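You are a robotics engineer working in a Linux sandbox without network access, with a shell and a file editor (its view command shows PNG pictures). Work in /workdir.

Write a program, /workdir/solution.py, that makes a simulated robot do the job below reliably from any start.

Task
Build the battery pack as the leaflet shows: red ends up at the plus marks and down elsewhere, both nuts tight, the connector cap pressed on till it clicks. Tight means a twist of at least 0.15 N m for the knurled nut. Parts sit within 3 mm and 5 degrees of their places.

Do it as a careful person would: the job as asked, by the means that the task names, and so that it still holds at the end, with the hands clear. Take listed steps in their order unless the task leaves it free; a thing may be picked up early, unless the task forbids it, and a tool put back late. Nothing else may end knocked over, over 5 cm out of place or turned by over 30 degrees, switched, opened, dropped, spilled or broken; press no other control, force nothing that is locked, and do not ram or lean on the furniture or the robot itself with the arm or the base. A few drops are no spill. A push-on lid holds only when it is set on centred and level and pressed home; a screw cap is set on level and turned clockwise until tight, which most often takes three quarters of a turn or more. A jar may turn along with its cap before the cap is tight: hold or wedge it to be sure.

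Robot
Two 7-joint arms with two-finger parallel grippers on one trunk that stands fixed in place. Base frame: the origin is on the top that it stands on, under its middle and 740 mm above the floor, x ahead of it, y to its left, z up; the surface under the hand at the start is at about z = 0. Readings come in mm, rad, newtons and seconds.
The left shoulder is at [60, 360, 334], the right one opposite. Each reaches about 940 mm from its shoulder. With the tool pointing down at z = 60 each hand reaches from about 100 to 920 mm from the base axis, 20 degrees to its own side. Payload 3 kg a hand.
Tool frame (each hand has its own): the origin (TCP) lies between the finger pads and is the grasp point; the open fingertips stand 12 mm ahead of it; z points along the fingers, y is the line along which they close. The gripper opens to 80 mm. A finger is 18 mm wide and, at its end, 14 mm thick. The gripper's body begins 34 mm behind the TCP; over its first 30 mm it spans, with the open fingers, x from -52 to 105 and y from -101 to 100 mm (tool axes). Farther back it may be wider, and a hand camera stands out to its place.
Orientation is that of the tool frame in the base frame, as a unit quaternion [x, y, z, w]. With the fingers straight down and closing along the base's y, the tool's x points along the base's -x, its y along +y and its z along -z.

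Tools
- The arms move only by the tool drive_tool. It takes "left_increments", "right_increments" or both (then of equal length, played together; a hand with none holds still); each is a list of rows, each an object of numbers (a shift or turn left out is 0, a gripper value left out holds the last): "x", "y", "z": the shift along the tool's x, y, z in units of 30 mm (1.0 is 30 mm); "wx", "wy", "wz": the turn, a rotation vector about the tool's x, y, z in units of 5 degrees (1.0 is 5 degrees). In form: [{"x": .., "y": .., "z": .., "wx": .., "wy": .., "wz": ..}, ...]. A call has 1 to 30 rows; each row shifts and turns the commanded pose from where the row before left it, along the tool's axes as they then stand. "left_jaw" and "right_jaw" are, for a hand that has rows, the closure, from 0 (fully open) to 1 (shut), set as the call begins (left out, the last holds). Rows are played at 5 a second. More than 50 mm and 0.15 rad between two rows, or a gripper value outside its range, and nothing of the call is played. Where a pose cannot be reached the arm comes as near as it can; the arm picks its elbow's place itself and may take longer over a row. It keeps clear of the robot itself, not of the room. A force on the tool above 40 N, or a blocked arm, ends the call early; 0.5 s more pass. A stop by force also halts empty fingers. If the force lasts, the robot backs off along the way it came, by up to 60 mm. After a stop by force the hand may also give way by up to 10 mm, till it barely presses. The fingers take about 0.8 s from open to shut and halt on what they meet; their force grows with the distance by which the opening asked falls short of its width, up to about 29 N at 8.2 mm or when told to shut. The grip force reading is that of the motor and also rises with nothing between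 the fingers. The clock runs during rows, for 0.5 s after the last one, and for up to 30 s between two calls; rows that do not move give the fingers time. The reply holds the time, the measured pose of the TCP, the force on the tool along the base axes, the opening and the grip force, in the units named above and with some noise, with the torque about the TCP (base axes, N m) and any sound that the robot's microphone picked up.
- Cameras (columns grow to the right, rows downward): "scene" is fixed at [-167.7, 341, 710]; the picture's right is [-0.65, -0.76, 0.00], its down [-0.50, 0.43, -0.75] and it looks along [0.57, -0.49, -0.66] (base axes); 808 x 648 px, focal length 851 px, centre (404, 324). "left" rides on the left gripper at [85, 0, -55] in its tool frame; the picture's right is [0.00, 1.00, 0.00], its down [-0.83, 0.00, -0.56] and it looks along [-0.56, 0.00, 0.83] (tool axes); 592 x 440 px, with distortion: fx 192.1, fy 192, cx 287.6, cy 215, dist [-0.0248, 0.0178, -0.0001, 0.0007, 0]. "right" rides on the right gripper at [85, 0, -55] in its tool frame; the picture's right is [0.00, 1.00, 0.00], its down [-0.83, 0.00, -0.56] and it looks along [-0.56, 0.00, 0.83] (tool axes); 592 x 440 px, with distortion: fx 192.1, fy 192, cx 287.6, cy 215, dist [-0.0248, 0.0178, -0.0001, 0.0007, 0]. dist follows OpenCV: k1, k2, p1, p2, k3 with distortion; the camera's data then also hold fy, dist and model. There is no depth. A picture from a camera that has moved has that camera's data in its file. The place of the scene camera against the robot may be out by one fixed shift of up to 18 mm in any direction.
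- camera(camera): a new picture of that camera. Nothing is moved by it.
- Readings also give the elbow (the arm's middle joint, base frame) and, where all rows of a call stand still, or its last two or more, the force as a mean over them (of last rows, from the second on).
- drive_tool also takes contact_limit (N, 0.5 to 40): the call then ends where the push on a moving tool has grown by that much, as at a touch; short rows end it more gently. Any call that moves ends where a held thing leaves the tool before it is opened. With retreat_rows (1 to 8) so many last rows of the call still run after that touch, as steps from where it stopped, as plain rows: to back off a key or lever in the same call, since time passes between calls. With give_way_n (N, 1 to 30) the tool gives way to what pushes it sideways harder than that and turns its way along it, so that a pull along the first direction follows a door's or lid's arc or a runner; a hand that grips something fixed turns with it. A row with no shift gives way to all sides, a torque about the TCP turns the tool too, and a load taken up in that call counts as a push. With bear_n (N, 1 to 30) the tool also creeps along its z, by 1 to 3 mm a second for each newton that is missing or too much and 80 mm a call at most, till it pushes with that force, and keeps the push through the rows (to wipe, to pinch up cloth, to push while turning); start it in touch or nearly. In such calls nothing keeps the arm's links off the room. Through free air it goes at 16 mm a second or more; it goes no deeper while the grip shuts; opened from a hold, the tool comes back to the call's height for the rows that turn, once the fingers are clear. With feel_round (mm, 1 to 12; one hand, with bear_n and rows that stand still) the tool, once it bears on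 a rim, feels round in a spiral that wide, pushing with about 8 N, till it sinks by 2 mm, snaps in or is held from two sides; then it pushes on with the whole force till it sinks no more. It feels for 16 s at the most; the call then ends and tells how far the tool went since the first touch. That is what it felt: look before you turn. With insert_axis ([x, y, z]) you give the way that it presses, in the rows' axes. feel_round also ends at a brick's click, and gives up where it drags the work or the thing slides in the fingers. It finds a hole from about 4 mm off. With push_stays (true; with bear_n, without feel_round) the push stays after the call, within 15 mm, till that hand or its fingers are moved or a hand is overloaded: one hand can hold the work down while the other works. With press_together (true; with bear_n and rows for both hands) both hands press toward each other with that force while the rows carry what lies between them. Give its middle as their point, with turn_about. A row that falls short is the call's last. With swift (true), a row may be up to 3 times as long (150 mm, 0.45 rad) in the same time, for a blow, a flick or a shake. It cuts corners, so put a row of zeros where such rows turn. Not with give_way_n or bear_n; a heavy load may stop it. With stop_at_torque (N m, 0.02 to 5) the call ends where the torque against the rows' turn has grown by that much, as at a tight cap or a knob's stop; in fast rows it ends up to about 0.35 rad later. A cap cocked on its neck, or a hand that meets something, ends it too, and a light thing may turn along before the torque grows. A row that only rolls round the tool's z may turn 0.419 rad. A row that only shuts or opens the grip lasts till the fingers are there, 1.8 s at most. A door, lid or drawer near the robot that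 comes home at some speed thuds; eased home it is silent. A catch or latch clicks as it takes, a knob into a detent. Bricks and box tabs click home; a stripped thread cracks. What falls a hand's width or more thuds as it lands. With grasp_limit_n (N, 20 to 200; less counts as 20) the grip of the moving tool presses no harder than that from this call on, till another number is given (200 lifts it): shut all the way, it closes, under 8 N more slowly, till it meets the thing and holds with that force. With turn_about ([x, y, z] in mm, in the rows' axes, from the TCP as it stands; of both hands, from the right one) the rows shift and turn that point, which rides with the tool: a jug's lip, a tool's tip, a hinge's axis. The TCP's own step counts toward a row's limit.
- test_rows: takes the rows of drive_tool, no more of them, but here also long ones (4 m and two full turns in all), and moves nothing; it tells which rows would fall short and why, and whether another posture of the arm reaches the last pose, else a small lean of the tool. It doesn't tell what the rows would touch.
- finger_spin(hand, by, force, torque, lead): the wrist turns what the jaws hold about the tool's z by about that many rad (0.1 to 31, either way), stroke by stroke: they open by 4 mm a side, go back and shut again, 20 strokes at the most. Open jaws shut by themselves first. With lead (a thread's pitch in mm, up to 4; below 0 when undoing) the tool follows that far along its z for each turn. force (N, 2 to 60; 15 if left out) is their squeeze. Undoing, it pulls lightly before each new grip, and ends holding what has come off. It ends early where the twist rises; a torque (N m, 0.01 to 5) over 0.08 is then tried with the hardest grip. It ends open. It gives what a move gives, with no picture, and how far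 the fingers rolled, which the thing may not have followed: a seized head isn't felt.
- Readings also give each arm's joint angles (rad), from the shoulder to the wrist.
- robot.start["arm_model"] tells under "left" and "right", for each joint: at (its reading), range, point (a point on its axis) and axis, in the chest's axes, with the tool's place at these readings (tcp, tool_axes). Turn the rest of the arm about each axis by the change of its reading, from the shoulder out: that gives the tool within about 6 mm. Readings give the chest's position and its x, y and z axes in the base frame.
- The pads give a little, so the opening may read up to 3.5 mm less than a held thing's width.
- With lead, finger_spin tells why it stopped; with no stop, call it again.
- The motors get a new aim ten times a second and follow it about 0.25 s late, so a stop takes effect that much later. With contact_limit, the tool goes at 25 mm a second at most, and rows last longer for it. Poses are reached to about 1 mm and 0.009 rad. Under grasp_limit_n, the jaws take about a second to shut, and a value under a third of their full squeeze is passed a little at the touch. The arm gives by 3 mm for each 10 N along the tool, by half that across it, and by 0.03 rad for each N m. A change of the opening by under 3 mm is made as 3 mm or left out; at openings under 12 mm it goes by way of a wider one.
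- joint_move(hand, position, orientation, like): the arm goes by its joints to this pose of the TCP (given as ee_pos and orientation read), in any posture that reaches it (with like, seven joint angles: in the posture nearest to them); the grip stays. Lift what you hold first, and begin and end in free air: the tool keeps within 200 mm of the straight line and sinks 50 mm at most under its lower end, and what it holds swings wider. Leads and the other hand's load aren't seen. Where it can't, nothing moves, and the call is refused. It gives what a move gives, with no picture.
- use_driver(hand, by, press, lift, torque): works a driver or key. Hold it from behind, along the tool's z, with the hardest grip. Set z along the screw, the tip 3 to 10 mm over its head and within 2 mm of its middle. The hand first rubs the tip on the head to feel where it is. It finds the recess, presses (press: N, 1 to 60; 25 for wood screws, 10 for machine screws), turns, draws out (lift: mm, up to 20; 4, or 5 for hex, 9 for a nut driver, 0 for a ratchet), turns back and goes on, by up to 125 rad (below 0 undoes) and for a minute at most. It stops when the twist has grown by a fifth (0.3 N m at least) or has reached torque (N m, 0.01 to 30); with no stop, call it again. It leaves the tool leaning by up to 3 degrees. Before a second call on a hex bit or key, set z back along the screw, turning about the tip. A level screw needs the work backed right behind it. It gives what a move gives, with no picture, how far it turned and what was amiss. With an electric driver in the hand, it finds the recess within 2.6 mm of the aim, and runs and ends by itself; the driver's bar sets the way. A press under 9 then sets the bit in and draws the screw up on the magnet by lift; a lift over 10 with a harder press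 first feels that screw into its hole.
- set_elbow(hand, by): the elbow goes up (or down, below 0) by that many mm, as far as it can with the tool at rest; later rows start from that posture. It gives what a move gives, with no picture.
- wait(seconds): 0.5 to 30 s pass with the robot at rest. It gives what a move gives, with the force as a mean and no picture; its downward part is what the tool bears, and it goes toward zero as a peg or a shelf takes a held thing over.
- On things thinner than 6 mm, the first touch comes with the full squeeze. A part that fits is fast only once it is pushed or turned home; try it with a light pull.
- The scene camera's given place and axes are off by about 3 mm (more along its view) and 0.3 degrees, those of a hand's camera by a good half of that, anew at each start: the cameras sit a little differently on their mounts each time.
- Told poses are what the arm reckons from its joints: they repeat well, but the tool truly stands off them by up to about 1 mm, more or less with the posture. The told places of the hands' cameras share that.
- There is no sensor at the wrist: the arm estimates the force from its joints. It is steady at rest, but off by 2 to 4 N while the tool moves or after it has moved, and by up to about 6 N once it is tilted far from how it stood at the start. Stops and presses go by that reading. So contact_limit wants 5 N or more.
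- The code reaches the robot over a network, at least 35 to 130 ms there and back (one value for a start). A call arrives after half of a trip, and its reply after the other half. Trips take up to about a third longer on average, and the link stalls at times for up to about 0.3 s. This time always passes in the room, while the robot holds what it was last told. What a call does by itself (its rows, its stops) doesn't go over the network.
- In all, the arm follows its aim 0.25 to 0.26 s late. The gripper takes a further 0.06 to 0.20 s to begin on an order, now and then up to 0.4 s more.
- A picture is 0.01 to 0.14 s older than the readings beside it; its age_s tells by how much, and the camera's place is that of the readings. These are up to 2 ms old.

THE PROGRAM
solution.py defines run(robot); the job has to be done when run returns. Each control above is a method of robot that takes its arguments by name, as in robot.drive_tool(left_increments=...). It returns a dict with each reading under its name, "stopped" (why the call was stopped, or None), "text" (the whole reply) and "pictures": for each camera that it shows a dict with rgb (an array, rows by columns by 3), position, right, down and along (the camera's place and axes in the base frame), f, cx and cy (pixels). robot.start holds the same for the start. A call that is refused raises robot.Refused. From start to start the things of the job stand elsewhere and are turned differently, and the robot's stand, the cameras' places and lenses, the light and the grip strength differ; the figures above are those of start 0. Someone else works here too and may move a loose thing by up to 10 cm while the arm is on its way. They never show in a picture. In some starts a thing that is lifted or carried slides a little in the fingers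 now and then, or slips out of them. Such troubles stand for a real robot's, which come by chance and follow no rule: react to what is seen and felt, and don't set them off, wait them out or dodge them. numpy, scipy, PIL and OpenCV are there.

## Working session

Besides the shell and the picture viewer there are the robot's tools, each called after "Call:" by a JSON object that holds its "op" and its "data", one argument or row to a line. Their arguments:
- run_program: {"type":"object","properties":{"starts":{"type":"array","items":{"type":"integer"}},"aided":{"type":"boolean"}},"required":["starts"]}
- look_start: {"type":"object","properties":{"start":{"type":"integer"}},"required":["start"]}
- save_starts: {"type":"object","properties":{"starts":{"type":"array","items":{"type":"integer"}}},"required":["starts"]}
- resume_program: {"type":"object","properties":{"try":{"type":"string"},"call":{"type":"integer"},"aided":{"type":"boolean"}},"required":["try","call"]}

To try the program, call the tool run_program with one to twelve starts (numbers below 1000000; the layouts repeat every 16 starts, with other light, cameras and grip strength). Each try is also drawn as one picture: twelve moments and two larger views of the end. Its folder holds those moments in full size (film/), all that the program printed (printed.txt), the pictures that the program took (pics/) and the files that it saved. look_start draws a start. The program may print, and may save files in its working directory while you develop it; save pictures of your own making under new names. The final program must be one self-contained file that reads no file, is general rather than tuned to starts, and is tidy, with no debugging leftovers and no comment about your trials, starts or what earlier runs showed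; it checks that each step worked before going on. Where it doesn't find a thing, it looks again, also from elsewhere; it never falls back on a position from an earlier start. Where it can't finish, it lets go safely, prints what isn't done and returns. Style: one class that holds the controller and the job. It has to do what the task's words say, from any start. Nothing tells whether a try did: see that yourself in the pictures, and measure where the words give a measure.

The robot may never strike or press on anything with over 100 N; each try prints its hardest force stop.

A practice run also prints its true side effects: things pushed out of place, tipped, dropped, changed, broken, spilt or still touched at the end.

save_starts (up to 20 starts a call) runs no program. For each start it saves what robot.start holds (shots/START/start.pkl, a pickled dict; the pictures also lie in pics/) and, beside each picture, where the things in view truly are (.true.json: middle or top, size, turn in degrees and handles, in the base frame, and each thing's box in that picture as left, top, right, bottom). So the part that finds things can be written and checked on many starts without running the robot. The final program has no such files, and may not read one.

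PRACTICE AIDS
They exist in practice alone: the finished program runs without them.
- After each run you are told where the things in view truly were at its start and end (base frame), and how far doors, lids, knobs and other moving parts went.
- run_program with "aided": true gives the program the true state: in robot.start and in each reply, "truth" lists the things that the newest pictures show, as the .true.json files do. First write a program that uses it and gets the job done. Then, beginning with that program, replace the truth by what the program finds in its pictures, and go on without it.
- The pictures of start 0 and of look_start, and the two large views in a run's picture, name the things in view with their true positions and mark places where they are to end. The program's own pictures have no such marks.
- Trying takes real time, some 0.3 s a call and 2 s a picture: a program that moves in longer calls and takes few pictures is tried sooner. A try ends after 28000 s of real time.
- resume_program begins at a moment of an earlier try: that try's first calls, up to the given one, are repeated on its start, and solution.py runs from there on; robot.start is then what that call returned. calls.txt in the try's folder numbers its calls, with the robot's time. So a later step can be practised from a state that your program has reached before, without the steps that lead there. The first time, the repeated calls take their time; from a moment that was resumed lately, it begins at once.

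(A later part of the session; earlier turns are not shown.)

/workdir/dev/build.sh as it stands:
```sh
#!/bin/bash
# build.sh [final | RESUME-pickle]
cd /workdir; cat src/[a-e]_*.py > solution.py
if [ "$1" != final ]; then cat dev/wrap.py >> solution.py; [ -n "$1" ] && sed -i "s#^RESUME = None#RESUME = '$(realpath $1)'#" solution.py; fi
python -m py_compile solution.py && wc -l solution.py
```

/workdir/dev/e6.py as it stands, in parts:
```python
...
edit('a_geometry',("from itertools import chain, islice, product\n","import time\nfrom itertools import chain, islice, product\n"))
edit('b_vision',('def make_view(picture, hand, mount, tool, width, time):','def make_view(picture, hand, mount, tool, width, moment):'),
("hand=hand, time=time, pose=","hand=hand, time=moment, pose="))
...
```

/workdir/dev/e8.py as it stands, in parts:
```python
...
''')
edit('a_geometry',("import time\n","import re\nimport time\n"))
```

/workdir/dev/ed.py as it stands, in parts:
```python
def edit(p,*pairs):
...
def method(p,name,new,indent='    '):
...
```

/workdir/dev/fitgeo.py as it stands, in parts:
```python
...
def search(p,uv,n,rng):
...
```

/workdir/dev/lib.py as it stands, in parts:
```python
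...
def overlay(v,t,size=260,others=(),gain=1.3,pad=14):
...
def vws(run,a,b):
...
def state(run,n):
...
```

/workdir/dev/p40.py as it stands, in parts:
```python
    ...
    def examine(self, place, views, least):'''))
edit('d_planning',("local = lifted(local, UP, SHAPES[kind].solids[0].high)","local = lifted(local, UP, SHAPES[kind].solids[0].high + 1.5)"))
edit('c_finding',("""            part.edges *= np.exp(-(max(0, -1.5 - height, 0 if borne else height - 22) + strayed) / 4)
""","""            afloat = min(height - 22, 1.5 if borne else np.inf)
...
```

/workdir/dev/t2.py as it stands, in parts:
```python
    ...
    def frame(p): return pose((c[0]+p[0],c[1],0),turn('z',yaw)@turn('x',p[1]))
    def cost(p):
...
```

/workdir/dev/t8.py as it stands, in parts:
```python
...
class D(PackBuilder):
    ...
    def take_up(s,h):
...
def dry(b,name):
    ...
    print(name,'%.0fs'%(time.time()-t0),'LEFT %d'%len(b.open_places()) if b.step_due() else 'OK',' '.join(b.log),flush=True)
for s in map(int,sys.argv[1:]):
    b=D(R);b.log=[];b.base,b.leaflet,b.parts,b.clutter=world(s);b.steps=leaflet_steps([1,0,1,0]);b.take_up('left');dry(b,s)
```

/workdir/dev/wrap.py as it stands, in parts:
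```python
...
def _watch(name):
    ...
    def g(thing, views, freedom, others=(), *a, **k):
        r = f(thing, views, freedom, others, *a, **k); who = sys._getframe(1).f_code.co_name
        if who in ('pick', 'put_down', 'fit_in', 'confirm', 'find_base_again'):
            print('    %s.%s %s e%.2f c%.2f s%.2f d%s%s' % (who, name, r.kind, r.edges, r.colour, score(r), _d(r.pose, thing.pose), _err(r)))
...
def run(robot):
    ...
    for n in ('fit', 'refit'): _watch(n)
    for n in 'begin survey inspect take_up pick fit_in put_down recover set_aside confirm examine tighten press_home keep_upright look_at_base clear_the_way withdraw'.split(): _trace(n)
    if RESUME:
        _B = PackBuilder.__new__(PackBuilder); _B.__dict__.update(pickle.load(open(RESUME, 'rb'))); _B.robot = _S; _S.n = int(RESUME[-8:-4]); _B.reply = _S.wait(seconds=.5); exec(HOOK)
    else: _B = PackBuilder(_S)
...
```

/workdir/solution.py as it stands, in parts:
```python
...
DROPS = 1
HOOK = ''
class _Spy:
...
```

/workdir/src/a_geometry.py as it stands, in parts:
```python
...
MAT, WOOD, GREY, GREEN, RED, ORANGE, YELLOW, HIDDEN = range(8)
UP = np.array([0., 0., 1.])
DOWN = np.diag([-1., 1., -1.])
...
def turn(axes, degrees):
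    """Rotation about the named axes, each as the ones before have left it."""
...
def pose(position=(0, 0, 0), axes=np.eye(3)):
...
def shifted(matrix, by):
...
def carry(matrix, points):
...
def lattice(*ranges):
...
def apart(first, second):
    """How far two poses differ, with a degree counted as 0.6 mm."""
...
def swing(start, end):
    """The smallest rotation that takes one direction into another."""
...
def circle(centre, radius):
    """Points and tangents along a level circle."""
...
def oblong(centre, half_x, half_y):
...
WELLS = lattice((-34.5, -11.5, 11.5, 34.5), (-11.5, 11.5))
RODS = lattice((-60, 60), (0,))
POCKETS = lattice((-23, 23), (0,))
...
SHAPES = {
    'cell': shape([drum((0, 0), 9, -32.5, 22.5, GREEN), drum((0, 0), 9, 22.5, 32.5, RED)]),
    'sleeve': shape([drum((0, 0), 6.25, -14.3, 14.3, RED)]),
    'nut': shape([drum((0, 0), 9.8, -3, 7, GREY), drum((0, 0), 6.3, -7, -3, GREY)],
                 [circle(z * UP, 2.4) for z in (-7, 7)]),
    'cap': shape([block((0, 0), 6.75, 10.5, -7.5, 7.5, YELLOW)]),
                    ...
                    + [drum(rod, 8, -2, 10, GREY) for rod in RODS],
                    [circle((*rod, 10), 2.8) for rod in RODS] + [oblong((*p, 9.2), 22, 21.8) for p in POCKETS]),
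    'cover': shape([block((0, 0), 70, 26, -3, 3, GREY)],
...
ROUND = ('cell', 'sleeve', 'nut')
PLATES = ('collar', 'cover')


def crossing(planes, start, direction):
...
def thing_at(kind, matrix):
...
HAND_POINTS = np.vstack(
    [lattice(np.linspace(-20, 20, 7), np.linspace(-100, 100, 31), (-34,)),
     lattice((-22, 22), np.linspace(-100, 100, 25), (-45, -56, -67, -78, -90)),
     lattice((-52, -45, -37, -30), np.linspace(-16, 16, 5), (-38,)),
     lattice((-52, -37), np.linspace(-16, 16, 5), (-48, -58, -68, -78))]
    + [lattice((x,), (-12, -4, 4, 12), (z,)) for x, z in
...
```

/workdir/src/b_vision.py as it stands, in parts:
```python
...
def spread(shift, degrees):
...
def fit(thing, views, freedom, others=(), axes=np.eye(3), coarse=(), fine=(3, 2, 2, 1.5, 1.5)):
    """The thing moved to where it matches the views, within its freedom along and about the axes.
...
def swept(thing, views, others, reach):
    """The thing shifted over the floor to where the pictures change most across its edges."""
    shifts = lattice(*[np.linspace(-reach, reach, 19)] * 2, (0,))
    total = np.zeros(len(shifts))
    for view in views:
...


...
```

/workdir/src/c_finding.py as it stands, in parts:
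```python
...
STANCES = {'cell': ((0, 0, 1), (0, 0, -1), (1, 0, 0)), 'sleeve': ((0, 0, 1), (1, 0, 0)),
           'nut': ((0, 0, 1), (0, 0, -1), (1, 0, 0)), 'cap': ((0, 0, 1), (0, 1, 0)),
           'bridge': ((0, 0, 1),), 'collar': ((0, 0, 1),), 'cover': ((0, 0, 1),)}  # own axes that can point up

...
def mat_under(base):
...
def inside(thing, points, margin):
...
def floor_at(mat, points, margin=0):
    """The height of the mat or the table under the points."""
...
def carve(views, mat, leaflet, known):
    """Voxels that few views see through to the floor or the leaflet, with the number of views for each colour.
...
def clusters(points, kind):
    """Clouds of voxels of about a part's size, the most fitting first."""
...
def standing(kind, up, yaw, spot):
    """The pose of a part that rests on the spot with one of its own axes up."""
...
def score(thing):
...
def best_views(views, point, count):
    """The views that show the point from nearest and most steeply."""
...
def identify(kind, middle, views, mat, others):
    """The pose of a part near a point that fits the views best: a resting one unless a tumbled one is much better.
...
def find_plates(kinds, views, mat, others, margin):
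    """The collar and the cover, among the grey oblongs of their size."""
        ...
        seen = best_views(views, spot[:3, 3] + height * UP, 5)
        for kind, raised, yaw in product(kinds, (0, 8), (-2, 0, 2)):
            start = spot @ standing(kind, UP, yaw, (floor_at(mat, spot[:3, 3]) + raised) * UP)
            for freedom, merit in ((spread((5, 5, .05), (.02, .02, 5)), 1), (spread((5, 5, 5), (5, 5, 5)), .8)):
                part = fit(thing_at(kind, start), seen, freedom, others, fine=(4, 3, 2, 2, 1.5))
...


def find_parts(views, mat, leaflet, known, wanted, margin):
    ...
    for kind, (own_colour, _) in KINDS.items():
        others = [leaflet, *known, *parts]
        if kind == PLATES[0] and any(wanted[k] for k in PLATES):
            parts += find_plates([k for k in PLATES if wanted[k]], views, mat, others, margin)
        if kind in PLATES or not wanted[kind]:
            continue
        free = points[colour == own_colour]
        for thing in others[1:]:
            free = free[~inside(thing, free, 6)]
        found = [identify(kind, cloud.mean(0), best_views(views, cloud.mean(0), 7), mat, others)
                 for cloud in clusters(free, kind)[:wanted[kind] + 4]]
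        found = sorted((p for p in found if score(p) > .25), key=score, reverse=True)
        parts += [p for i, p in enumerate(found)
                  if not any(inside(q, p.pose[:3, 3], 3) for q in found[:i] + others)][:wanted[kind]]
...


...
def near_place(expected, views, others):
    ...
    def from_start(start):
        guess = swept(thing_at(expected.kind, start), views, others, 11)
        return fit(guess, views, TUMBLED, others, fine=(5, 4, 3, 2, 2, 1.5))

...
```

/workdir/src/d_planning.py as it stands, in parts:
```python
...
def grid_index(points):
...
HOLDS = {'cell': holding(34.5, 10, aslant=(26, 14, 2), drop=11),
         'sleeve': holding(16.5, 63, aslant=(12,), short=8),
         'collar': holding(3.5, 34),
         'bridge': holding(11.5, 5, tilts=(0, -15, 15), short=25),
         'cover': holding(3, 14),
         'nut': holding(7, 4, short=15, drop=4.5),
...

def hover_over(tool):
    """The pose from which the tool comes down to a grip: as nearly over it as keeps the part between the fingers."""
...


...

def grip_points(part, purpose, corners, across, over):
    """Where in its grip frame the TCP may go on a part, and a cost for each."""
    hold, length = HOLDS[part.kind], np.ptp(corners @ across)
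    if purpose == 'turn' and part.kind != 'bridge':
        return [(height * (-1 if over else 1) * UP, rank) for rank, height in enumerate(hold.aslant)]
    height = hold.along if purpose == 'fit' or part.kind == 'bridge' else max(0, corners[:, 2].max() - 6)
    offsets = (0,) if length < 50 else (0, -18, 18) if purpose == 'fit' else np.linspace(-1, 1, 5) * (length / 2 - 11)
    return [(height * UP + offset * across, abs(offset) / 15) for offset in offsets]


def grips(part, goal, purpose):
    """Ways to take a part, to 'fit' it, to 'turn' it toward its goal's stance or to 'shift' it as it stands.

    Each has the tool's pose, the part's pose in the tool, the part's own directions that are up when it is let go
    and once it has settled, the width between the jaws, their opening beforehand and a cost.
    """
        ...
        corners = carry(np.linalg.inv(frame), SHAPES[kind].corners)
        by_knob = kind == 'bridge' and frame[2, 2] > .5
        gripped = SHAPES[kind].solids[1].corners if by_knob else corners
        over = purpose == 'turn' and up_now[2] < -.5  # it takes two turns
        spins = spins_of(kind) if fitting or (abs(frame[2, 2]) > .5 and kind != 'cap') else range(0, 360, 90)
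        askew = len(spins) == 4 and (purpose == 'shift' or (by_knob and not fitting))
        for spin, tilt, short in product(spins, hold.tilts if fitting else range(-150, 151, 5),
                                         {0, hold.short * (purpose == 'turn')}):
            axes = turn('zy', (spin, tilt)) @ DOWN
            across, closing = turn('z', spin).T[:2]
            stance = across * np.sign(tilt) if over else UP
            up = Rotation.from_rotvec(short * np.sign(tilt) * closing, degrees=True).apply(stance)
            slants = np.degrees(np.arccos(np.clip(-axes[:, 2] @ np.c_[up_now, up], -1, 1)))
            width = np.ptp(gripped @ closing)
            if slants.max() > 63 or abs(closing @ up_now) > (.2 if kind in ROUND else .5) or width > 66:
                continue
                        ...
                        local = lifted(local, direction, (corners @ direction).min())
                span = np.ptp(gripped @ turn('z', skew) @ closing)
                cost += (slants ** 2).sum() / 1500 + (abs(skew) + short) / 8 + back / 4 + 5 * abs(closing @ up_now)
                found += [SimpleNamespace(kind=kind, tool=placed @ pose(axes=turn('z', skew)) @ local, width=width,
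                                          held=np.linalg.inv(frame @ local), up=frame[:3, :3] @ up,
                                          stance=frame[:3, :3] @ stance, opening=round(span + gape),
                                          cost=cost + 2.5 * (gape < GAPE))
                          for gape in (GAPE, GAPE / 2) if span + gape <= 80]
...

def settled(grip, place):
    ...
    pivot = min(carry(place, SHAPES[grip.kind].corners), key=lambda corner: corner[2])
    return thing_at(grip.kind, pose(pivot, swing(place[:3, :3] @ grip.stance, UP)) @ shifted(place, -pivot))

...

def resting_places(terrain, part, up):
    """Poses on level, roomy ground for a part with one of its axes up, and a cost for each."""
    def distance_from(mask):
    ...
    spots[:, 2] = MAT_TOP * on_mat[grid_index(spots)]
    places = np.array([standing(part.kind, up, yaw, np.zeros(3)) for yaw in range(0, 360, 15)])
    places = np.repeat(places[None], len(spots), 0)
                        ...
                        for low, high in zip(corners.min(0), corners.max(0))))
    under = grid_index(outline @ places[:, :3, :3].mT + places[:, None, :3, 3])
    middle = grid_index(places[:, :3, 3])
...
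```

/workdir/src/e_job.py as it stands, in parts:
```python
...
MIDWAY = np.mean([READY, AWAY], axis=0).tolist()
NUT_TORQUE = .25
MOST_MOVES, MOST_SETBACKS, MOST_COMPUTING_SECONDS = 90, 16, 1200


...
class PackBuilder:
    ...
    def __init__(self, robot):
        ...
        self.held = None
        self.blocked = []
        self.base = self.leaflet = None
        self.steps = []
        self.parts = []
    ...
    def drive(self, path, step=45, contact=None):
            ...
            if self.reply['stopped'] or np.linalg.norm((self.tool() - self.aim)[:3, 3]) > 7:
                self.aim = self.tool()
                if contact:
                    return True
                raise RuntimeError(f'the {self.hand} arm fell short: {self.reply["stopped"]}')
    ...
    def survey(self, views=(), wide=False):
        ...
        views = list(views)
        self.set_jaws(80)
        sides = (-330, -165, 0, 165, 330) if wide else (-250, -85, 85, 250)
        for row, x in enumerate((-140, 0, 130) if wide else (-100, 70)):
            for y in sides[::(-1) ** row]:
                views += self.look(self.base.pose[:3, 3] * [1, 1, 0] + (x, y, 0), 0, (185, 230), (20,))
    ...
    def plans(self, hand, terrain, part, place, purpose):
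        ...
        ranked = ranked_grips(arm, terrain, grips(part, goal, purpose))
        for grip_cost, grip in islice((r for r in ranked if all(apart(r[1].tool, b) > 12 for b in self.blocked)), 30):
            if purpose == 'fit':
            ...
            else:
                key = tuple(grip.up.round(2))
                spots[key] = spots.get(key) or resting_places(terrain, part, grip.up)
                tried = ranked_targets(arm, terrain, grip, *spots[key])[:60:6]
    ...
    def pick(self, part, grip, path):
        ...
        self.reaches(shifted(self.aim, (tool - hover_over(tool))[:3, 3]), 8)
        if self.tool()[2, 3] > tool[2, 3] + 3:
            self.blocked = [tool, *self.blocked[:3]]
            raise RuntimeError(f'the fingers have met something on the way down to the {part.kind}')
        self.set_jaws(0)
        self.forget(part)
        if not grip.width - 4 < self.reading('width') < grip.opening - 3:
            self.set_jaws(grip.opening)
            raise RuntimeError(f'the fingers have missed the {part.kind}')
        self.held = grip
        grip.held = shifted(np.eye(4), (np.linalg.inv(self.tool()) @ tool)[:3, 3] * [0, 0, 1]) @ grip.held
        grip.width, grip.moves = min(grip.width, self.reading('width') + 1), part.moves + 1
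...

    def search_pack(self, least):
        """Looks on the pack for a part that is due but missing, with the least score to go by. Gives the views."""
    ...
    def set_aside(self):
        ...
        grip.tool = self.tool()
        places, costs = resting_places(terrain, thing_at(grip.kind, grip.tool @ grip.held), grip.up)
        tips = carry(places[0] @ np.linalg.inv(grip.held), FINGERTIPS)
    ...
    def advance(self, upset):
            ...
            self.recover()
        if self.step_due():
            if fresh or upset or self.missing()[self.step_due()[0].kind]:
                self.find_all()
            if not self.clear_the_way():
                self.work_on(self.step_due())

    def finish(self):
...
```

```bash
cd /workdir/dev; python - <<'E'
import glob,re,collections
D=collections.defaultdict(list)
for f in sorted(glob.glob('/workdir/runs/02[4-7]_*/log.txt')+glob.glob('/workdir/runs/033*/log.txt')):
    k=None;on=False
    for l in open(f):
        m=re.search(r'\] pick (\w+)\[.* w(\d+) o(\d+)',l)
        if m: k=(m[1],int(m[2]),int(m[3]));on=False;continue
        if re.search(r'\] (fit_in|put_down)',l): on=True
        if 'Setback' in l: k=None
        m=re.search(r'drive_.* w ([\d.]+)',l)
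        if m and on and k and float(m[1])>5: D[k[0]].append((round(float(m[1])-k[1],1),k[1],f[14:25]));k=None
for k,v in D.items(): v.sort();print(k,len(v),v[:2],v[-4:])
E
cat > t35.py <<'E'
from lib import *
import re
for run in sys.argv[1:]:
    L=open('/workdir/runs/%s/log.txt'%run).read().split('\n');sts=sorted(int(f[-8:-4]) for f in glob.glob('/workdir/runs/%s/st/*.pkl'%run));seen=set()
    for l in L:
        m=re.match(r'\[(\d+) .*\] examine (\w+)',l)
        if not m or m[1] in seen: continue
        seen.add(m[1]);n=int(m[1]);k=max(s for s in sts if s<n)
        if k in seen: continue
        seen.add(k);B=state(run,k);V=vws(run,n-14,n)[-4:];out=[]
        pl=[p for s in B.steps for p in s if p.filled];kinds={p.kind for p in pl}
        for p in pl:
            if ('collar' in kinds and p.kind in('cell','sleeve')) or ('cover' in kinds and p.kind in('collar','bridge')): continue
            p.filled=False;e=thing_at(p.kind,B.goal(p));s=fit(e,V,spread((1,1,.02),(.02,.02,.02)),B.pack());p.filled=True
            out.append('%s %.2f/%.2f%s'%(p.kind[:2],score(s),s.colour,'' if score(s)>.3 and s.colour>.55 and apart(s.pose,e.pose)<2 else '!!%.1f'%apart(s.pose,e.pose)))
        print(run,n,m[2],' '.join(out),flush=True)
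E
OMP_NUM_THREADS=1 python t35.py 033_start17 033_start21 033_start30 033_start19 2>&1 | cut -c1-220
```

```text
cell 217 [(-1.2, 18, '024_start6/'), (-1.0, 18, '027_start14')] [(-0.4, 18, '033_start19'), (-0.3, 18, '033_start17'), (12.2, 18, '033_start21'), (12.2, 18, '033_start21')]
sleeve 93 [(-0.9, 12, '025_start15'), (-0.9, 12, '025_start15')] [(0.2, 12, '033_start17'), (0.2, 12, '033_start30'), (0.3, 12, '033_start21'), (12.3, 12, '033_start30')]
collar 21 [(-0.6, 52, '027_start14'), (-0.5, 52, '024_start10')] [(-0.2, 52, '025_start8/'), (-0.2, 52, '026_start8/'), (-0.2, 52, '027_start4/'), (-0.2, 52, '027_start8/')]
bridge 51 [(-0.1, 13, '024_start10'), (-0.1, 13, '027_start11')] [(0.2, 13, '027_start8/'), (0.4, 13, '027_start5/'), (5.1, 13, '026_start0/'), (5.4, 13, '033_start19')]
cover 19 [(-1.3, 52, '024_start13'), (-1.3, 52, '024_start13')] [(-0.9, 52, '026_start15'), (-0.9, 52, '027_start3/'), (-0.8, 52, '025_start0/'), (-0.8, 52, '026_start8/')]
nut 66 [(-1.8, 20, '027_start9/'), (-1.4, 20, '024_start12')] [(0.5, 19, '027_start8/'), (5.4, 14, '033_start19'), (7.3, 20, '033_start19'), (12.0, 20, '033_start21')]
cap 34 [(-1.8, 14, '026_start15'), (-1.7, 14, '024_start13')] [(-0.2, 21, '027_start9/'), (-0.1, 21, '027_start5/'), (0.0, 21, '026_start8/'), (12.1, 21, '033_start30')]
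033_start17 188 cell ce 0.36/0.93 ce 0.62/0.97
033_start17 385 cell ce 0.11/0.16!!0.4 ce 0.62/0.95 ce 0.46/0.76 ce 0.59/0.84 ce 0.59/0.95 ce 0.60/0.94
033_start17 635 sleeve ce 0.09/0.05!!0.4 ce 0.59/0.96 ce 0.55/0.74 ce 0.48/0.71 ce 0.63/0.95 ce 0.56/0.95 ce 0.54/0.82 ce 0.47/0.80
033_start17 780 collar ce 0.09/0.06!!0.5 ce 0.66/0.96 ce 0.46/0.76 ce 0.48/0.78 ce 0.63/0.94 ce 0.64/0.95 ce 0.50/0.77 ce 0.50/0.76 sl 0.70/0.95 sl 0.65/0.89
033_start17 840 collar ce 0.10/0.13!!0.3 ce 0.68/0.96 ce 0.48/0.80 ce 0.49/0.84 ce 0.65/0.95 ce 0.62/0.95 ce 0.52/0.77 ce 0.52/0.74 sl 0.65/0.95 sl 0.63/0.89
033_start17 1041 collar ce 0.11/0.09!!0.2 ce 0.63/0.95 ce 0.55/0.73 ce 0.48/0.76 ce 0.65/0.96 ce 0.63/0.96 ce 0.59/0.81 ce 0.58/0.81 sl 0.74/0.95 sl 0.62/0.90
033_start17 1244 collar ce 0.10/0.10!!0.3 ce 0.67/0.94 ce 0.50/0.85 ce 0.46/0.79 ce 0.60/0.95 ce 0.63/0.95 ce 0.51/0.74 ce 0.52/0.76 sl 0.69/0.95 sl 0.63/0.88
033_start17 1435 collar ce 0.09/0.07!!0.5 ce 0.63/0.94 ce 0.53/0.67 ce 0.47/0.74 ce 0.64/0.96 ce 0.64/0.95 ce 0.52/0.81 ce 0.51/0.83 sl 0.71/0.95 sl 0.63/0.88
033_start21 189 cell ce 0.66/0.96 ce 0.67/0.96
033_start21 357 cell ce 0.59/0.92 ce 0.60/0.92 ce 0.51/0.79 ce 0.61/0.87 ce 0.67/0.96 ce 0.66/0.94
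033_start21 611 sleeve ce 0.62/0.95 ce 0.57/0.95 ce 0.50/0.73 ce 0.43/0.72 ce 0.61/0.94 ce 0.61/0.95 ce 0.53/0.81 ce 0.53/0.84
033_start21 753 collar ce 0.46/0.93 ce 0.46/0.94 ce 0.24/0.36!!0.9 ce 0.23/0.36!!0.9 ce 0.42/0.91 ce 0.46/0.91 ce 0.24/0.33!!0.3 ce 0.19/0.23!!0.2 sl 0.20/0.43!!0.4 sl 0.07/0.00!!0.2
033_start21 813 bridge co 0.49/0.74
033_start21 988 cover co 0.23/0.97!!0.7 br 0.31/0.61 br 0.25/0.57!!0.3
033_start21 1049 nut co 0.63/0.85
033_start21 1261 cap co 0.51/0.84 nu 0.54/0.88 nu 0.62/0.94
033_start30 129 cell 
033_start30 243 cell ce 0.62/0.96 ce 0.60/0.96
033_start30 422 cell ce 0.55/0.92 ce 0.56/0.90 ce 0.47/0.76 ce 0.56/0.84 ce 0.56/0.93 ce 0.63/0.96
033_start30 676 sleeve ce 0.66/0.95 ce 0.59/0.95 ce 0.48/0.71 ce 0.40/0.69 ce 0.62/0.95 ce 0.56/0.95 ce 0.56/0.82 ce 0.43/0.82
033_start30 738 sleeve ce 0.67/0.94 ce 0.62/0.95 ce 0.50/0.73 ce 0.41/0.71 ce 0.63/0.96 ce 0.58/0.95 ce 0.58/0.83 ce 0.47/0.84
033_start30 884 collar ce 0.41/0.95 ce 0.44/0.95 ce 0.17/0.25!!0.3 ce 0.15/0.25!!0.5 ce 0.39/0.95 ce 0.36/0.95 ce 0.24/0.36!!0.4 ce 0.21/0.27!!1.1 sl 0.16/0.75!!0.3 sl 0.06/0.00!!0.1
033_start30 976 bridge co 0.62/0.95
033_start30 1140 cover co 0.26/0.97!!0.5 br 0.25/0.60!!1.1 br 0.28/0.60!!0.7
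033_start30 1200 nut co 0.56/0.79
033_start30 1556 cap co 0.51/0.84 nu 0.46/0.89 nu 0.59/0.94
033_start19 274 cell ce 0.60/0.96 ce 0.57/0.96
033_start19 461 cell ce 0.62/0.92 ce 0.63/0.94 ce 0.57/0.77 ce 0.47/0.70 ce 0.62/0.97 ce 0.50/0.89
033_start19 654 sleeve ce 0.56/0.96 ce 0.56/0.94 ce 0.47/0.77 ce 0.49/0.74 ce 0.57/0.95 ce 0.61/0.95 ce 0.49/0.74 ce 0.49/0.76
033_start19 782 collar ce 0.38/0.91 ce 0.40/0.91 ce 0.17/0.23!!0.2 ce 0.26/0.50!!0.5 ce 0.46/0.87 ce 0.45/0.91 ce 0.24/0.38!!0.6 ce 0.19/0.25!!0.4 sl 0.22/0.65!!0.3 sl 0.07/0.00!!0.5
033_start19 843 bridge co 0.66/0.95
033_start19 1038 cover co 0.26/0.97!!0.5 br 0.29/0.61!!0.3 br 0.27/0.59!!0.2
033_start19 1099 nut co 0.61/0.82
033_start19 1297 nut co 0.34/0.82
033_start19 1608 nut co 0.07/0.33!!0.1
```

```bash
cd /workdir/dev; grep -A1 "inspect bridge\[1[45]" ../runs/033_start17/log.txt | grep "^      bridge"; grep -n "bridge\[1[45].*s0" ../runs/033_start17/log.txt | head -5; python - <<'E'
from ed import *
edit('a_geometry',("""                    [circle((*rod, 10), 2.8) for rod in RODS] + [oblong((*p, 9.2), 22, 21.8) for p in POCKETS]),""",
"""                    [circle((*rod, z), 2.8) for rod in RODS for z in (-10, 10)]
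                    + [oblong((*p, 9.2), 22, 21.8) for p in POCKETS] + [circle((*well, -10), 9.8) for well in WELLS]),"""))
edit('c_finding',("""           'bridge': ((0, 0, 1),), 'collar': ((0, 0, 1),), 'cover': ((0, 0, 1),)}  # own axes that can point up""",
"""           'bridge': ((0, 0, 1), (0, 0, -1)), 'collar': ((0, 0, 1), (0, 0, -1), (0, 1, 0)),
           'cover': ((0, 0, 1),)}  # own axes that can point up"""))
E
cat > t36.py <<'E'
from lib import *
B=state('033_start17',max(int(f[-8:-4]) for f in glob.glob('/workdir/runs/033_start17/st/*.pkl') if int(f[-8:-4])<820));V=vws('033_start17',825,866)
mat=mat_under(B.base);known=B.pack()+[p for p in B.parts if p.kind!='collar' and not(p.kind=='bridge' and p.pose[1,3]>-100)]
t=time.time();points,votes=carve(V,mat,B.leaflet,known);colour = GREY + (votes[:, GREY:HIDDEN] * [1, 1.5, 1.5, 1.5, 1.5]).argmax(1);colour[floor_at(mat, points, 110) == 0] = HIDDEN
free=points[colour==GREY]
for k in known: free=free[~inside(k,free,6)]
C=clusters(free,'collar');print(time.time()-t,[(len(c),c.mean(0)) for c in C]);ims=[]
for c in C[:3]:
    t=time.time();vs=best_views(V,c.mean(0),7);p=identify('collar',c.mean(0),vs,mat,[B.leaflet]+known);print(p.pose[:3,3],p.pose[:3,2],p.resting,score(p),p.edges,time.time()-t)
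    ims+=[overlay(v,p,380,known) for v in vs[:2]]
cv2.imwrite('/workdir/v/a.png',np.hstack(ims[:4]))
E
OMP_NUM_THREADS=1 python t36.py
```

```text
5.599368095397949 [(10841, array([242.56, -60.61,  39.86]))]
[243.55 -62.06  33.95] [ 0.51  0.08 -0.86] False 0.7216152728006747 0.7658280247446986 8.372023820877075
```

View /workdir/v/a.png

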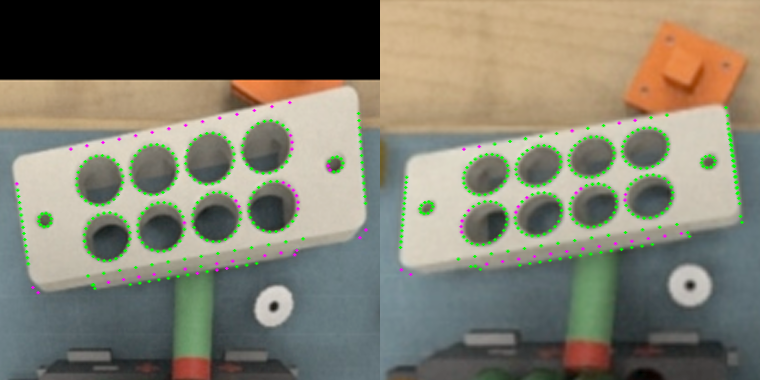

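```bash
cd /workdir/dev; cat > p41.py <<'E'
from ed import *
edit('a_geometry',("PLATES = ('collar', 'cover')\n","PLATES = ('collar', 'cover')\nFLAT = ('bridge', *PLATES)\n"))
edit('b_vision',("    shifts = lattice(*[np.linspace(-reach, reach, 19)] * 2, (0,))\n",
"    shifts = lattice(*[np.linspace(-reach, reach, max(19, 1 + 2 * int(.8 * reach)))] * 2, (0,))\n"))
edit('c_finding',("""        for kind, raised, yaw in product(kinds, (0, 8), (-2, 0, 2)):
            start = spot @ standing(kind, UP, yaw, (floor_at(mat, spot[:3, 3]) + raised) * UP)
""","""        for (kind, up), raised, yaw in product([(k, up) for k in kinds for up in STANCES[k][:2]], (0, 8), (-2, 0, 2)):
            start = spot @ standing(kind, up, yaw, (floor_at(mat, spot[:3, 3]) + raised) * UP)
"""),
("""        others = [leaflet, *known, *parts]
        if kind == PLATES[0] and any(wanted[k] for k in PLATES):
            parts += find_plates([k for k in PLATES if wanted[k]], views, mat, others, margin)
        if kind in PLATES or not wanted[kind]:
            continue
        free = points[colour == own_colour]
""","""        if kind == PLATES[0] and any(wanted[k] for k in PLATES):
            parts += find_plates([k for k in PLATES if wanted[k]], views, mat, [leaflet, *known, *parts], margin)
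        if not wanted[kind] or any(part.kind == kind for part in parts):
            continue
        others, free = [leaflet, *known, *parts], points[colour == own_colour]
"""),
("""                 for cloud in clusters(free, kind)[:wanted[kind] + 4]]
        found = sorted((p for p in found if score(p) > .25), key=score, reverse=True)
""","""                 for cloud in clusters(free, kind)[:2 if kind in PLATES else wanted[kind] + 4]]
        found = sorted((p for p in found if score(p) > (.35 if kind in PLATES else .25)), key=score, reverse=True)
"""),
("guess = swept(thing_at(expected.kind, start), views, others, 11)","guess = swept(thing_at(expected.kind, start), views, others, 24 if expected.kind == 'nut' else 11)"))
method('d_planning','grip_points','''
def grip_points(part, purpose, corners, across, over):
    """Where in its grip frame the TCP may go on a part, and a cost for each. The hand leans toward across."""
    hold, length = HOLDS[part.kind], np.ptp(corners @ across)
    if over and part.kind in FLAT:
        return [((length / 2 - 11) * across - 5 * UP, 0)]
    if purpose == 'turn' and part.kind not in FLAT:
        return [(height * (-1 if over else 1) * UP, rank) for rank, height in enumerate(hold.aslant)]
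    height = hold.along if purpose == 'fit' or part.kind == 'bridge' else max(0, corners[:, 2].max() - 6)
    offsets = (0,) if length < 50 else (0, -18, 18) if purpose == 'fit' else np.linspace(-1, 1, 5) * (length / 2 - 11)
    return [(height * UP + offset * across, abs(offset) / 15) for offset in offsets]
''',indent='')
edit('d_planning',("""        by_knob = kind == 'bridge' and frame[2, 2] > .5
        gripped = SHAPES[kind].solids[1].corners if by_knob else corners
        over = purpose == 'turn' and up_now[2] < -.5  # it takes two turns
""","""        over = purpose == 'turn' and up_now[2] < -.5  # a flat part is stood up till it falls over, others turn twice
        by_knob = kind == 'bridge' and frame[2, 2] > .5 and not over
        gripped = SHAPES[kind].solids[1].corners if by_knob else corners
        shorts = (45, 60, 72) if over and kind in FLAT else {0, hold.short * (purpose == 'turn')}
"""),
("""        for spin, tilt, short in product(spins, hold.tilts if fitting else range(-150, 151, 5),
                                         {0, hold.short * (purpose == 'turn')}):
            axes = turn('zy', (spin, tilt)) @ DOWN
            across, closing = turn('z', spin).T[:2]
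            stance = across * np.sign(tilt) if over else UP
""","""        for spin, tilt, short in product(spins, hold.tilts if fitting else range(-150, 151, 5), shorts):
            axes = turn('zy', (spin, tilt)) @ DOWN
            across, closing = turn('z', spin).T[:2] * [[-1 if tilt < 0 else 1], [1]]
            stance = across if over and kind not in FLAT else UP
"""),
("(.2 if kind in ROUND else .5) or width > 66","(.2 if kind in ROUND else .55) or width > 66"),
("(abs(skew) + short) / 8 + back / 4","(abs(skew) + min(short, 25)) / 8 + back / 4"),
('''def resting_places(terrain, part, up):
    """Poses on level, roomy ground for a part with one of its axes up, and a cost for each."""''',
'''def resting_places(terrain, part, grip):
    """Poses on level, roomy ground at which a part can be let go from the grip, and a cost for each."""'''),
("standing(part.kind, up, yaw, np.zeros(3))","standing(part.kind, grip.up, yaw, np.zeros(3))"),
("""    under = grid_index(outline @""","""    outline = np.vstack([outline, carry(np.linalg.inv(places[0]) @ settled(grip, places[0]).pose, outline)])
    under = grid_index(outline @"""))
edit('e_job',("resting_places(terrain, part, grip.up)","resting_places(terrain, part, grip)"),
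("resting_places(terrain, thing_at(grip.kind, grip.tool @ grip.held), grip.up)","resting_places(terrain, thing_at(grip.kind, grip.tool @ grip.held), grip)"),
("""        if self.tool()[2, 3] > tool[2, 3] + 3:
            self.blocked = [tool, *self.blocked[:3]]
            raise RuntimeError(f'the fingers have met something on the way down to the {part.kind}')
        self.set_jaws(0)
        self.forget(part)
        if not grip.width - 4 < self.reading('width') < grip.opening - 3:
            self.set_jaws(grip.opening)
            raise RuntimeError(f'the fingers have missed the {part.kind}')
        self.held = grip
""","""        self.blocked.append(tool)
        if self.tool()[2, 3] > tool[2, 3] + 3:
            raise RuntimeError(f'the fingers have met something on the way down to the {part.kind}')
        self.set_jaws(0)
        self.forget(part)
        if abs(self.reading('width') - grip.width) > 3.5:
            self.set_jaws(grip.opening)
            raise RuntimeError(f'the fingers have missed the {part.kind}')
        self.held, self.blocked = grip, []
"""),
("all(apart(r[1].tool, b) > 12 for b in self.blocked)","all(apart(r[1].tool, b) > 12 for b in self.blocked[-4:])"),
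("        self.blocked = []\n        self.base","        self.blocked = []\n        self.shaken = False\n        self.base"),
("""    def search_pack(self, least):""",'''    def check_beneath(self, plate):
        """Looks whether all that a plate will cover is still there, and reopens the places that are empty."""
        self.shaken = False
        if any(part.kind == plate.kind and part.pose[2, 3] > 60 for part in self.parts):
            return
        views = self.look_around(self.goal(plate)[:3, 3])
        for place in chain(*self.steps):
            if place.filled and place.kind in BENEATH[plate.kind]:
                self.judge(place, views)

    def look_around(self, point):
        self.set_jaws(80)
        return [view for yaw in (0, 90, -90, 180) for view in self.look(point, yaw, (90, 120), (0,))]

    def search_pack(self, least):'''),
("""            self.set_jaws(80)
            for yaw in (0, 90, -90, 180):
                views += self.look(np.mean([self.goal(place)[:3, 3] for place in step], axis=0), yaw, (90, 120), (0,))
""","""            views = self.look_around(np.mean([self.goal(place)[:3, 3] for place in step], axis=0))
"""),
("NUT_TORQUE = .25\n","NUT_TORQUE = .25\nBENEATH = {'collar': ('cell', 'sleeve'), 'cover': ('bridge',)}\n"),
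("""        self.aim = self.tool()
        if self.held:
            self.set_aside()""","""        self.aim, self.shaken = self.tool(), True
        if self.held:
            self.set_aside()"""),
("""            if not self.clear_the_way():
                self.work_on(self.step_due())
""","""        step = self.step_due()
        if step and self.shaken and step[0].kind in BENEATH:
            self.check_beneath(step[0])
        elif step and not self.clear_the_way():
            self.work_on(step)
"""),
("""        if self.step_due():
            if fresh or upset or self.missing()[self.step_due()[0].kind]:
                self.find_all()
""","""        if self.step_due() and (fresh or upset or self.missing()[self.step_due()[0].kind]):
            self.find_all()
"""))
method('e_job','confirm','''
    def judge(self, place, views):
        """Counts a place as filled if the views show its part in it, and as open if not."""
        place.filled, expected = False, thing_at(place.kind, self.goal(place))
        seen = fit(expected, views, spread((1, 1, .02), (.02, .02, .02)), self.pack())
        place.filled = score(seen) > .3 and seen.colour > .55 and apart(seen.pose, expected.pose) < 2

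    def confirm(self, place):
        """Makes sure that the part that has just been fitted is in its place, from more sides if need be."""
        views = [self.picture()]
        self.judge(place, views)
        for yaw in (0, 90):
            if not place.filled:
                views += self.look(self.goal(place)[:3, 3], yaw, (70, 100), (0, -15))
                self.judge(place, views)
        if not place.filled:
            raise RuntimeError(f'the {place.kind} is not seen in its place')
''')
s=open('wrap.py').read()
s=s.replace("'fit_in', 'confirm', 'find","'fit_in', 'judge', 'find").replace("keep_upright look","keep_upright check_beneath look").replace("_B.robot = _S;","_B.robot = _S; _B.__dict__.setdefault('shaken', False);")
open('wrap.py','w').write(s)
E
python p41.py; cat > t37.py <<'E'
exec(open('t8.py').read().split('for s in map')[0])
s=state('033_start17',max(int(f[-8:-4]) for f in glob.glob('/workdir/runs/033_start17/st/*.pkl') if int(f[-8:-4])<820))
import copy
cases={'collar lean':thing_at('collar',pose((243.5,-62,34),turn('z',-82)@turn('x',150))),
'collar flat':thing_at('collar',standing('collar',(0,0,-1),-90,np.array([430,-268,14.]))),
'collar side':thing_at('collar',standing('collar',(0,1,0),-90,np.array([430,-268,14.]))),
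'bridge flat':thing_at('bridge',standing('bridge',(0,0,-1),20,np.array([430,130,14.]))),
'bridge lean':thing_at('bridge',standing('bridge',(.6,0,-.8),20,np.array([430,-130,14.]))),
'bridge lean2':thing_at('bridge',standing('bridge',(.6,0,-.8),110,np.array([250,-200,14.])))}
for name in sys.argv[1:]:
    p=cases[name];b=D(R);b.log=[];p.resting='lean' not in name
    b.base,b.leaflet,b.clutter,b.steps=s.base,s.leaflet,np.zeros((0,3)),copy.deepcopy(s.steps)
    P=copy.deepcopy(s.parts);i=[q.kind for q in P].index(p.kind) if p.kind=='collar' else max(i for i,q in enumerate(P) if q.kind=='bridge');P[i]=p;b.parts=P;b.take_up('left');dry(b,name)
E
(OMP_NUM_THREADS=1 timeout 550 python t37.py 'collar lean' 'collar flat' 'collar side' > /tmp/a.txt 2>&1 &  OMP_NUM_THREADS=1 timeout 550 python t37.py 'bridge flat' 'bridge lean' 'bridge lean2' > /tmp/b.txt 2>&1; wait); cut -c1-700 /tmp/a.txt /tmp/b.txt
```

```text
collar lean 32s LEFT 7 <l> [nut [283 -15  21] -174/5 > [ 420 -220   21] -174/5] [bridge [199 -16  18] 172/6 > [ 260 -240   21] 180/-14] [cap [ 226 -163   21] -103/0 > [ 420 -280   21] -90/0] [nut [284  60  21] 171/-9 > [420 260   7] 171/-10] [cover [ 344 -272   25] -89/0 > [520 260   3] -75/0] [bridge [ 247 -322   21] -163/-10 > [ 300 -400    7] -90/-10] FAIL no collar can be reached
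collar flat 9s OK <l> <r> [collar [ 430 -268   24] -89/55 > [ 440 -420   69] 180/-52] col <l> bri bri cov nut [nut [283 -15  21] 155/25 > [ 420 -240   21] 155/25] nut cap(-103/30>-90/30)
collar side 46s LEFT 7 <l> {shift collar False no100 6s} [cover [ 344 -272   25] -89/0 > [500 260   3] -45/0] {shift collar False no100 6s} [bridge [ 247 -322   21] -163/-10 > [ 260 -300   21] 180/-10] {shift collar False no100 6s} [cap [ 226 -163   21] -13/4 > [ 240 -200   21] -15/5] {shift collar False no100 6s} [nut [283 -15  21] 155/15 > [ 240 -140   21] 155/14] {shift collar False no100 6s} FAIL no collar can be reached
bridge flat 43s LEFT 5 <l> col bri [bridge [430 130  21] -70/0 > [460 260   7] -90/0] [bridge [460 260   7] 0/0 > [480 260   7] 0/0] [bridge [480 260   7] 0/0 > [460 260   7] 0/0] [bridge [460 260   7] 0/0 > [480 260   7] 0/0] [bridge [480 260   7] 0/0 > [460 260   7] 0/0] [nut [284  60  21] 171/-4 > [ 260 -240   21] 171/-5] [nut [283 -15  21] -174/30 > [ 420 -260   21] -174/29] [cap [ 226 -163   21] -13/4 > [ 260 -300   21] -15/5] [cover [ 344 -272   25] -89/0 > [560 260   3] -90/0] FAIL no bridge can be reached
bridge lean 38s LEFT 5 <l> col bri [bridge [ 430 -130   23] 19/16 > [ 420 -260   21] 0/-19] [bridge [ 420 -260   21] 0/0 > [ 260 -240   21] 0/0] [bridge [ 260 -240   21] -90/0 > [ 260 -260   21] 0/0] [bridge [ 260 -260   21] 0/5 > [ 260 -240   21] -15/5] [bridge [ 260 -240   21] -105/0 > [ 260 -260   21] -105/0] [cover [ 344 -272   25] -89/0 > [ 420 -260   17] -90/0] [cap [ 226 -163   21] -13/4 > [ 240 -180   21] -15/5] [nut [283 -15  21] -174/30 > [240 -60  21] -174/29] FAIL no bridge can be reached
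bridge lean2 8s OK <l> col bri [bridge [ 250 -200   23] -70/33 > [ 260 -300   36] -90/-37] bri cov nut [nut [283 -15  21] 155/25 > [ 420 -240   21] 155/25] nut cap(-103/30>-90/30)
```

```bash
cd /workdir/dev; cat > p42.py <<'E'
from ed import *
edit('c_finding',("""           'bridge': ((0, 0, 1), (0, 0, -1)), 'collar': ((0, 0, 1), (0, 0, -1), (0, 1, 0)),
           'cover': ((0, 0, 1),)}  # own axes that can point up""",
"""           'bridge': ((0, 0, 1), (0, 0, -1)), 'collar': ((0, 0, 1), (0, 0, -1)),
           'cover': ((0, 0, 1),)}  # own axes that can point up"""),("STANCES[k][:2]","STANCES[k]"))
edit('d_planning',("""                span = np.ptp(gripped @ turn('z', skew) @ closing)
                cost += (slants ** 2).sum() / 1500 + (abs(skew) + min(short, 25)) / 8 + back / 4 + 5 * abs(closing @ up_now)
""","""                span = np.ptp(gripped @ turn('z', skew) @ closing)
                below = (corners @ up).min() - (carry(local, HAND_POINTS) @ up).min() if short > 40 else -np.inf
                fall = 15 * np.ceil(max(0, below + 9) / 15)
                cost += (slants ** 2).sum() / 1500 + (abs(skew) + min(short, 25) + fall / 2) / 8
                cost += back / 4 + 5 * abs(closing @ up_now)
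"""),
("stance=frame[:3, :3] @ stance, opening=round(span + gape),","stance=frame[:3, :3] @ stance, fall=fall, opening=round(span + gape),"),
("""    and once it has settled, the width between the jaws, their opening beforehand and a cost.""",
"""    and once it has settled, how far over the floor it is let go, its width, the jaws' opening and a cost."""),
("""    return thing_at(grip.kind, pose(pivot, swing(place[:3, :3] @ grip.stance, UP)) @ shifted(place, -pivot))""",
"""    tipping = pose(pivot - grip.fall * UP, swing(place[:3, :3] @ grip.stance, UP))
    return thing_at(grip.kind, tipping @ shifted(place, -pivot))"""),
("standing(part.kind, grip.up, yaw, np.zeros(3))","standing(part.kind, grip.up, yaw, grip.fall * UP)"))
edit('e_job',("key = tuple(grip.up.round(2))","key = (*grip.up.round(2), grip.fall)"))
E
python p42.py;  (OMP_NUM_THREADS=1 timeout 550 python t37.py 'bridge lean' 'collar flat' > /tmp/a.txt 2>&1 &  OMP_NUM_THREADS=1 timeout 550 python t37.py 'bridge flat' 'bridge lean2' > /tmp/b.txt 2>&1; wait); cut -c1-700 /tmp/a.txt /tmp/b.txt
```

```text
bridge lean 79s LEFT 5 <l> col bri {shift bridge False no100 12s} [cover [ 344 -272   25] -89/0 > [ 420 -260   17] -90/0] {shift bridge False no100 12s} [nut [283 -15  21] -174/30 > [ 260 -240   21] -69/29] {shift bridge False no100 12s} [cap [ 226 -163   21] -13/4 > [ 260 -300   21] -15/5] {shift bridge False no100 13s} [nut [284  60  21] 171/-4 > [440 260   7] 171/-5] {shift bridge False no100 13s} FAIL no bridge can be reached
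collar flat 9s OK <l> <r> [collar [ 430 -268   24] -89/55 > [ 440 -420   69] 180/-52] col <l> bri bri cov nut [nut [283 -15  21] 155/25 > [ 420 -240   21] 155/25] nut cap(-103/30>-90/30)
bridge flat 9s OK <l> col bri <r> [bridge [430 130  21] 110/45 > [320 260  82] 179/-62] bri <l> cov nut [nut [283 -15  21] 155/25 > [ 420 -240   21] 155/25] nut cap(-103/30>-90/30)
bridge lean2 9s OK <l> col bri [bridge [ 250 -200   23] 110/-33 > [ 240 -260   36] 0/37] bri cov nut [nut [283 -15  21] 155/25 > [ 420 -240   21] 155/25] nut cap(-103/30>-90/30)
```

```bash
cd /workdir/dev; cat > p43.py <<'E'
from ed import *
edit('d_planning',("""        over = purpose == 'turn' and up_now[2] < -.5  # a flat part is stood up till it falls over, others turn twice
        by_knob = kind == 'bridge' and frame[2, 2] > .5 and not over
""","""        over = purpose == 'turn' and up_now[2] < -.5
        topple = over and kind in FLAT  # a flat part is stood up till it falls over; any other takes two turns
        by_knob = kind == 'bridge' and frame[2, 2] > .5 and not over
"""),("(45, 60, 72) if over and kind in FLAT else","(45, 60, 72) if topple else"),
("across if over and kind not in FLAT else UP","across if over and not topple else UP"),
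("""                below = (corners @ up).min() - (carry(local, HAND_POINTS) @ up).min() if short > 40 else -np.inf
                fall = 15 * np.ceil(max(0, below + 9) / 15)
                cost += (slants ** 2).sum() / 1500 + (abs(skew) + min(short, 25) + fall / 2) / 8
""","""                fall = headroom(local, corners, up) if topple else 0
                cost += (slants ** 2).sum() / 1500 + (abs(skew) + (fall / 3 if topple else short)) / 8
"""),
("def hover_over(tool):",'''def headroom(local, corners, up):
    """How high over the floor a part's corners have to stay for the hand to clear it, in steps of 15 mm."""
    return 15 * np.ceil(max(0, (corners @ up).min() - (carry(local, HAND_POINTS) @ up).min() + 9) / 15)


def hover_over(tool):'''))
E
python p43.py;  (OMP_NUM_THREADS=1 timeout 550 python t37.py 'bridge lean' 'collar flat' 'bridge flat' > /tmp/a.txt 2>&1 &  OMP_NUM_THREADS=1 timeout 550 python t8.py 0 2 6 10 > /tmp/b.txt 2>&1; wait); cut -c1-700 /tmp/a.txt; cut -c1-60 /tmp/b.txt; sed -n '/^def grips/,/^def settled/p' ../src/d_planning.py
```

```text
bridge lean 11s OK <l> col bri [bridge [ 430 -130   23] 19/16 > [ 420 -260   21] 0/-19] <r> [bridge [ 420 -260   21] 90/45 > [ 420 -240   96] 89/-62] bri <l> cov nut [nut [283 -15  21] 155/25 > [ 420 -240   21] 155/25] nut cap(-103/30>-90/30)
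collar flat 8s OK <l> <r> [collar [ 430 -268   24] -89/55 > [ 440 -420   69] 180/-52] col <l> bri bri cov nut [nut [283 -15  21] 155/25 > [ 420 -240   21] 155/25] nut cap(-103/30>-90/30)
bridge flat 9s OK <l> col bri <r> [bridge [430 130  21] 110/45 > [320 260  82] 179/-62] bri <l> cov nut [nut [283 -15  21] 155/25 > [ 420 -240   21] 155/25] nut cap(-103/30>-90/30)
0 39s OK <l> [bridge [ 197 -370    7] 165/-30 > [ 260 -280  
2 54s OK <l> [cap [147 -52   7] -5/29 > [400   0  20] 0/30] 
6 54s OK <l> [collar [ 443 -202   23] -84/4 > [ 420 -240   2
10 39s OK <l> cel cel cel cel cel <r> cel cel cel sle [sleev
def grips(part, goal, purpose):
    """Ways to take a part, to 'fit' it, to 'turn' it toward its goal's stance or to 'shift' it as it stands.

    Each has the tool's pose, the part's pose in the tool, the part's own directions that are up when it is let go
    and once it has settled, how far over the floor it is let go, its width, the jaws' opening and a cost.
    """
    kind, hold, fitting = part.kind, HOLDS[part.kind], purpose == 'fit'
    found = []
    for frame in grip_frames(part, goal, purpose):
        placed = part.pose @ frame
        up_now = placed[2, :3]
        corners = carry(np.linalg.inv(frame), SHAPES[kind].corners)
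        over = purpose == 'turn' and up_now[2] < -.5
        topple = over and kind in FLAT  # a flat part is stood up till it falls over; any other takes two turns
        by_knob = kind == 'bridge' and frame[2, 2] > .5 and not over
        gripped = SHAPES[kind].solids[1].corners if by_knob else corners
        shorts = (45, 60, 72) if topple else {0, hold.short * (purpose == 'turn')}
        spins = spins_of(kind) if fitting or (abs(frame[2, 2]) > .5 and kind != 'cap') else range(0, 360, 90)
        askew = len(spins) == 4 and (purpose == 'shift' or (by_knob and not fitting))
        for spin, tilt, short in product(spins, hold.tilts if fitting else range(-150, 151, 5), shorts):
            axes = turn('zy', (spin, tilt)) @ DOWN
            across, closing = turn('z', spin).T[:2] * [[-1 if tilt < 0 else 1], [1]]
            stance = across if over and not topple else UP
            up = Rotation.from_rotvec(short * np.sign(tilt) * closing, degrees=True).apply(stance)
            slants = np.degrees(np.arccos(np.clip(-axes[:, 2] @ np.c_[up_now, up], -1, 1)))
            width = np.ptp(gripped @ closing)
            if slants.max() > 63 or abs(closing @ up_now) > (.2 if kind in ROUND else .55) or width > 66:
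                continue
            for (point, cost), skew, back in product(grip_points(part, purpose, corners, across, over),
                                                     range(-40, 41, 8) if askew and tilt % 15 == 0 else (0,),
                                                     (0,) if fitting or part.resting else (0, 4, 8)):
                local = pose(point - back * axes[:, 2], axes)
                if by_knob:
                    local = lifted(local, UP, SHAPES[kind].solids[0].high + 1.5)
                elif not (fitting and kind == 'cover' and placed[2, 3] > MAT_TOP + 7):  # on its stand
                    for direction in (up_now, up):
                        local = lifted(local, direction, (corners @ direction).min())
                span = np.ptp(gripped @ turn('z', skew) @ closing)
                fall = headroom(local, corners, up) if topple else 0
                cost += (slants ** 2).sum() / 1500 + (abs(skew) + (fall / 3 if topple else short)) / 8
                cost += back / 4 + 5 * abs(closing @ up_now)
                found += [SimpleNamespace(kind=kind, tool=placed @ pose(axes=turn('z', skew)) @ local, width=width,
                                          held=np.linalg.inv(frame @ local), up=frame[:3, :3] @ up,
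                                          stance=frame[:3, :3] @ stance, fall=fall, opening=round(span + gape),
                                          cost=cost + 2.5 * (gape < GAPE))
                          for gape in (GAPE, GAPE / 2) if span + gape <= 80]
    return found


def settled(grip, place):
```

```bash
cd /workdir; ls runs/033_start17/st | tr '\n' ' '; sed -n 820,825p runs/033_start17/calls.txt; S=$(ls runs/033_start17/st | awk -F. '$1<820' | tail -1); dev/build.sh runs/033_start17/st/$S; sed -i "s/^HOOK = ''/HOOK = '_B.parts = [p for p in _B.parts if p.kind != \"collar\"]; _upset()'/" solution.py; grep -n "^HOOK\|^RESUME\|^DROPS" solution.py
```

```text
0099.pkl 0125.pkl 0150.pkl 0219.pkl 0246.pkl 0274.pkl 0303.pkl 0325.pkl 0350.pkl 0410.pkl 0451.pkl 0503.pkl 0537.pkl 0566.pkl 0593.pkl 0666.pkl 0688.pkl 0717.pkl 0749.pkl 0805.pkl 1024.pkl 1227.pkl 1418.pkl 1609.pkl 820 1197.1 s camera
821 1198.7 s drive_tool
822 1199.6 s drive_tool
823 1201.0 s drive_tool
824 1201.2 s test_rows
825 1203.6 s drive_tool
2014 solution.py
1905:RESUME = '/workdir/runs/033_start17/st/0805.pkl'
1907:DROPS = 0
1908:HOOK = '_B.parts = [p for p in _B.parts if p.kind != "collar"]; _upset()'
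```

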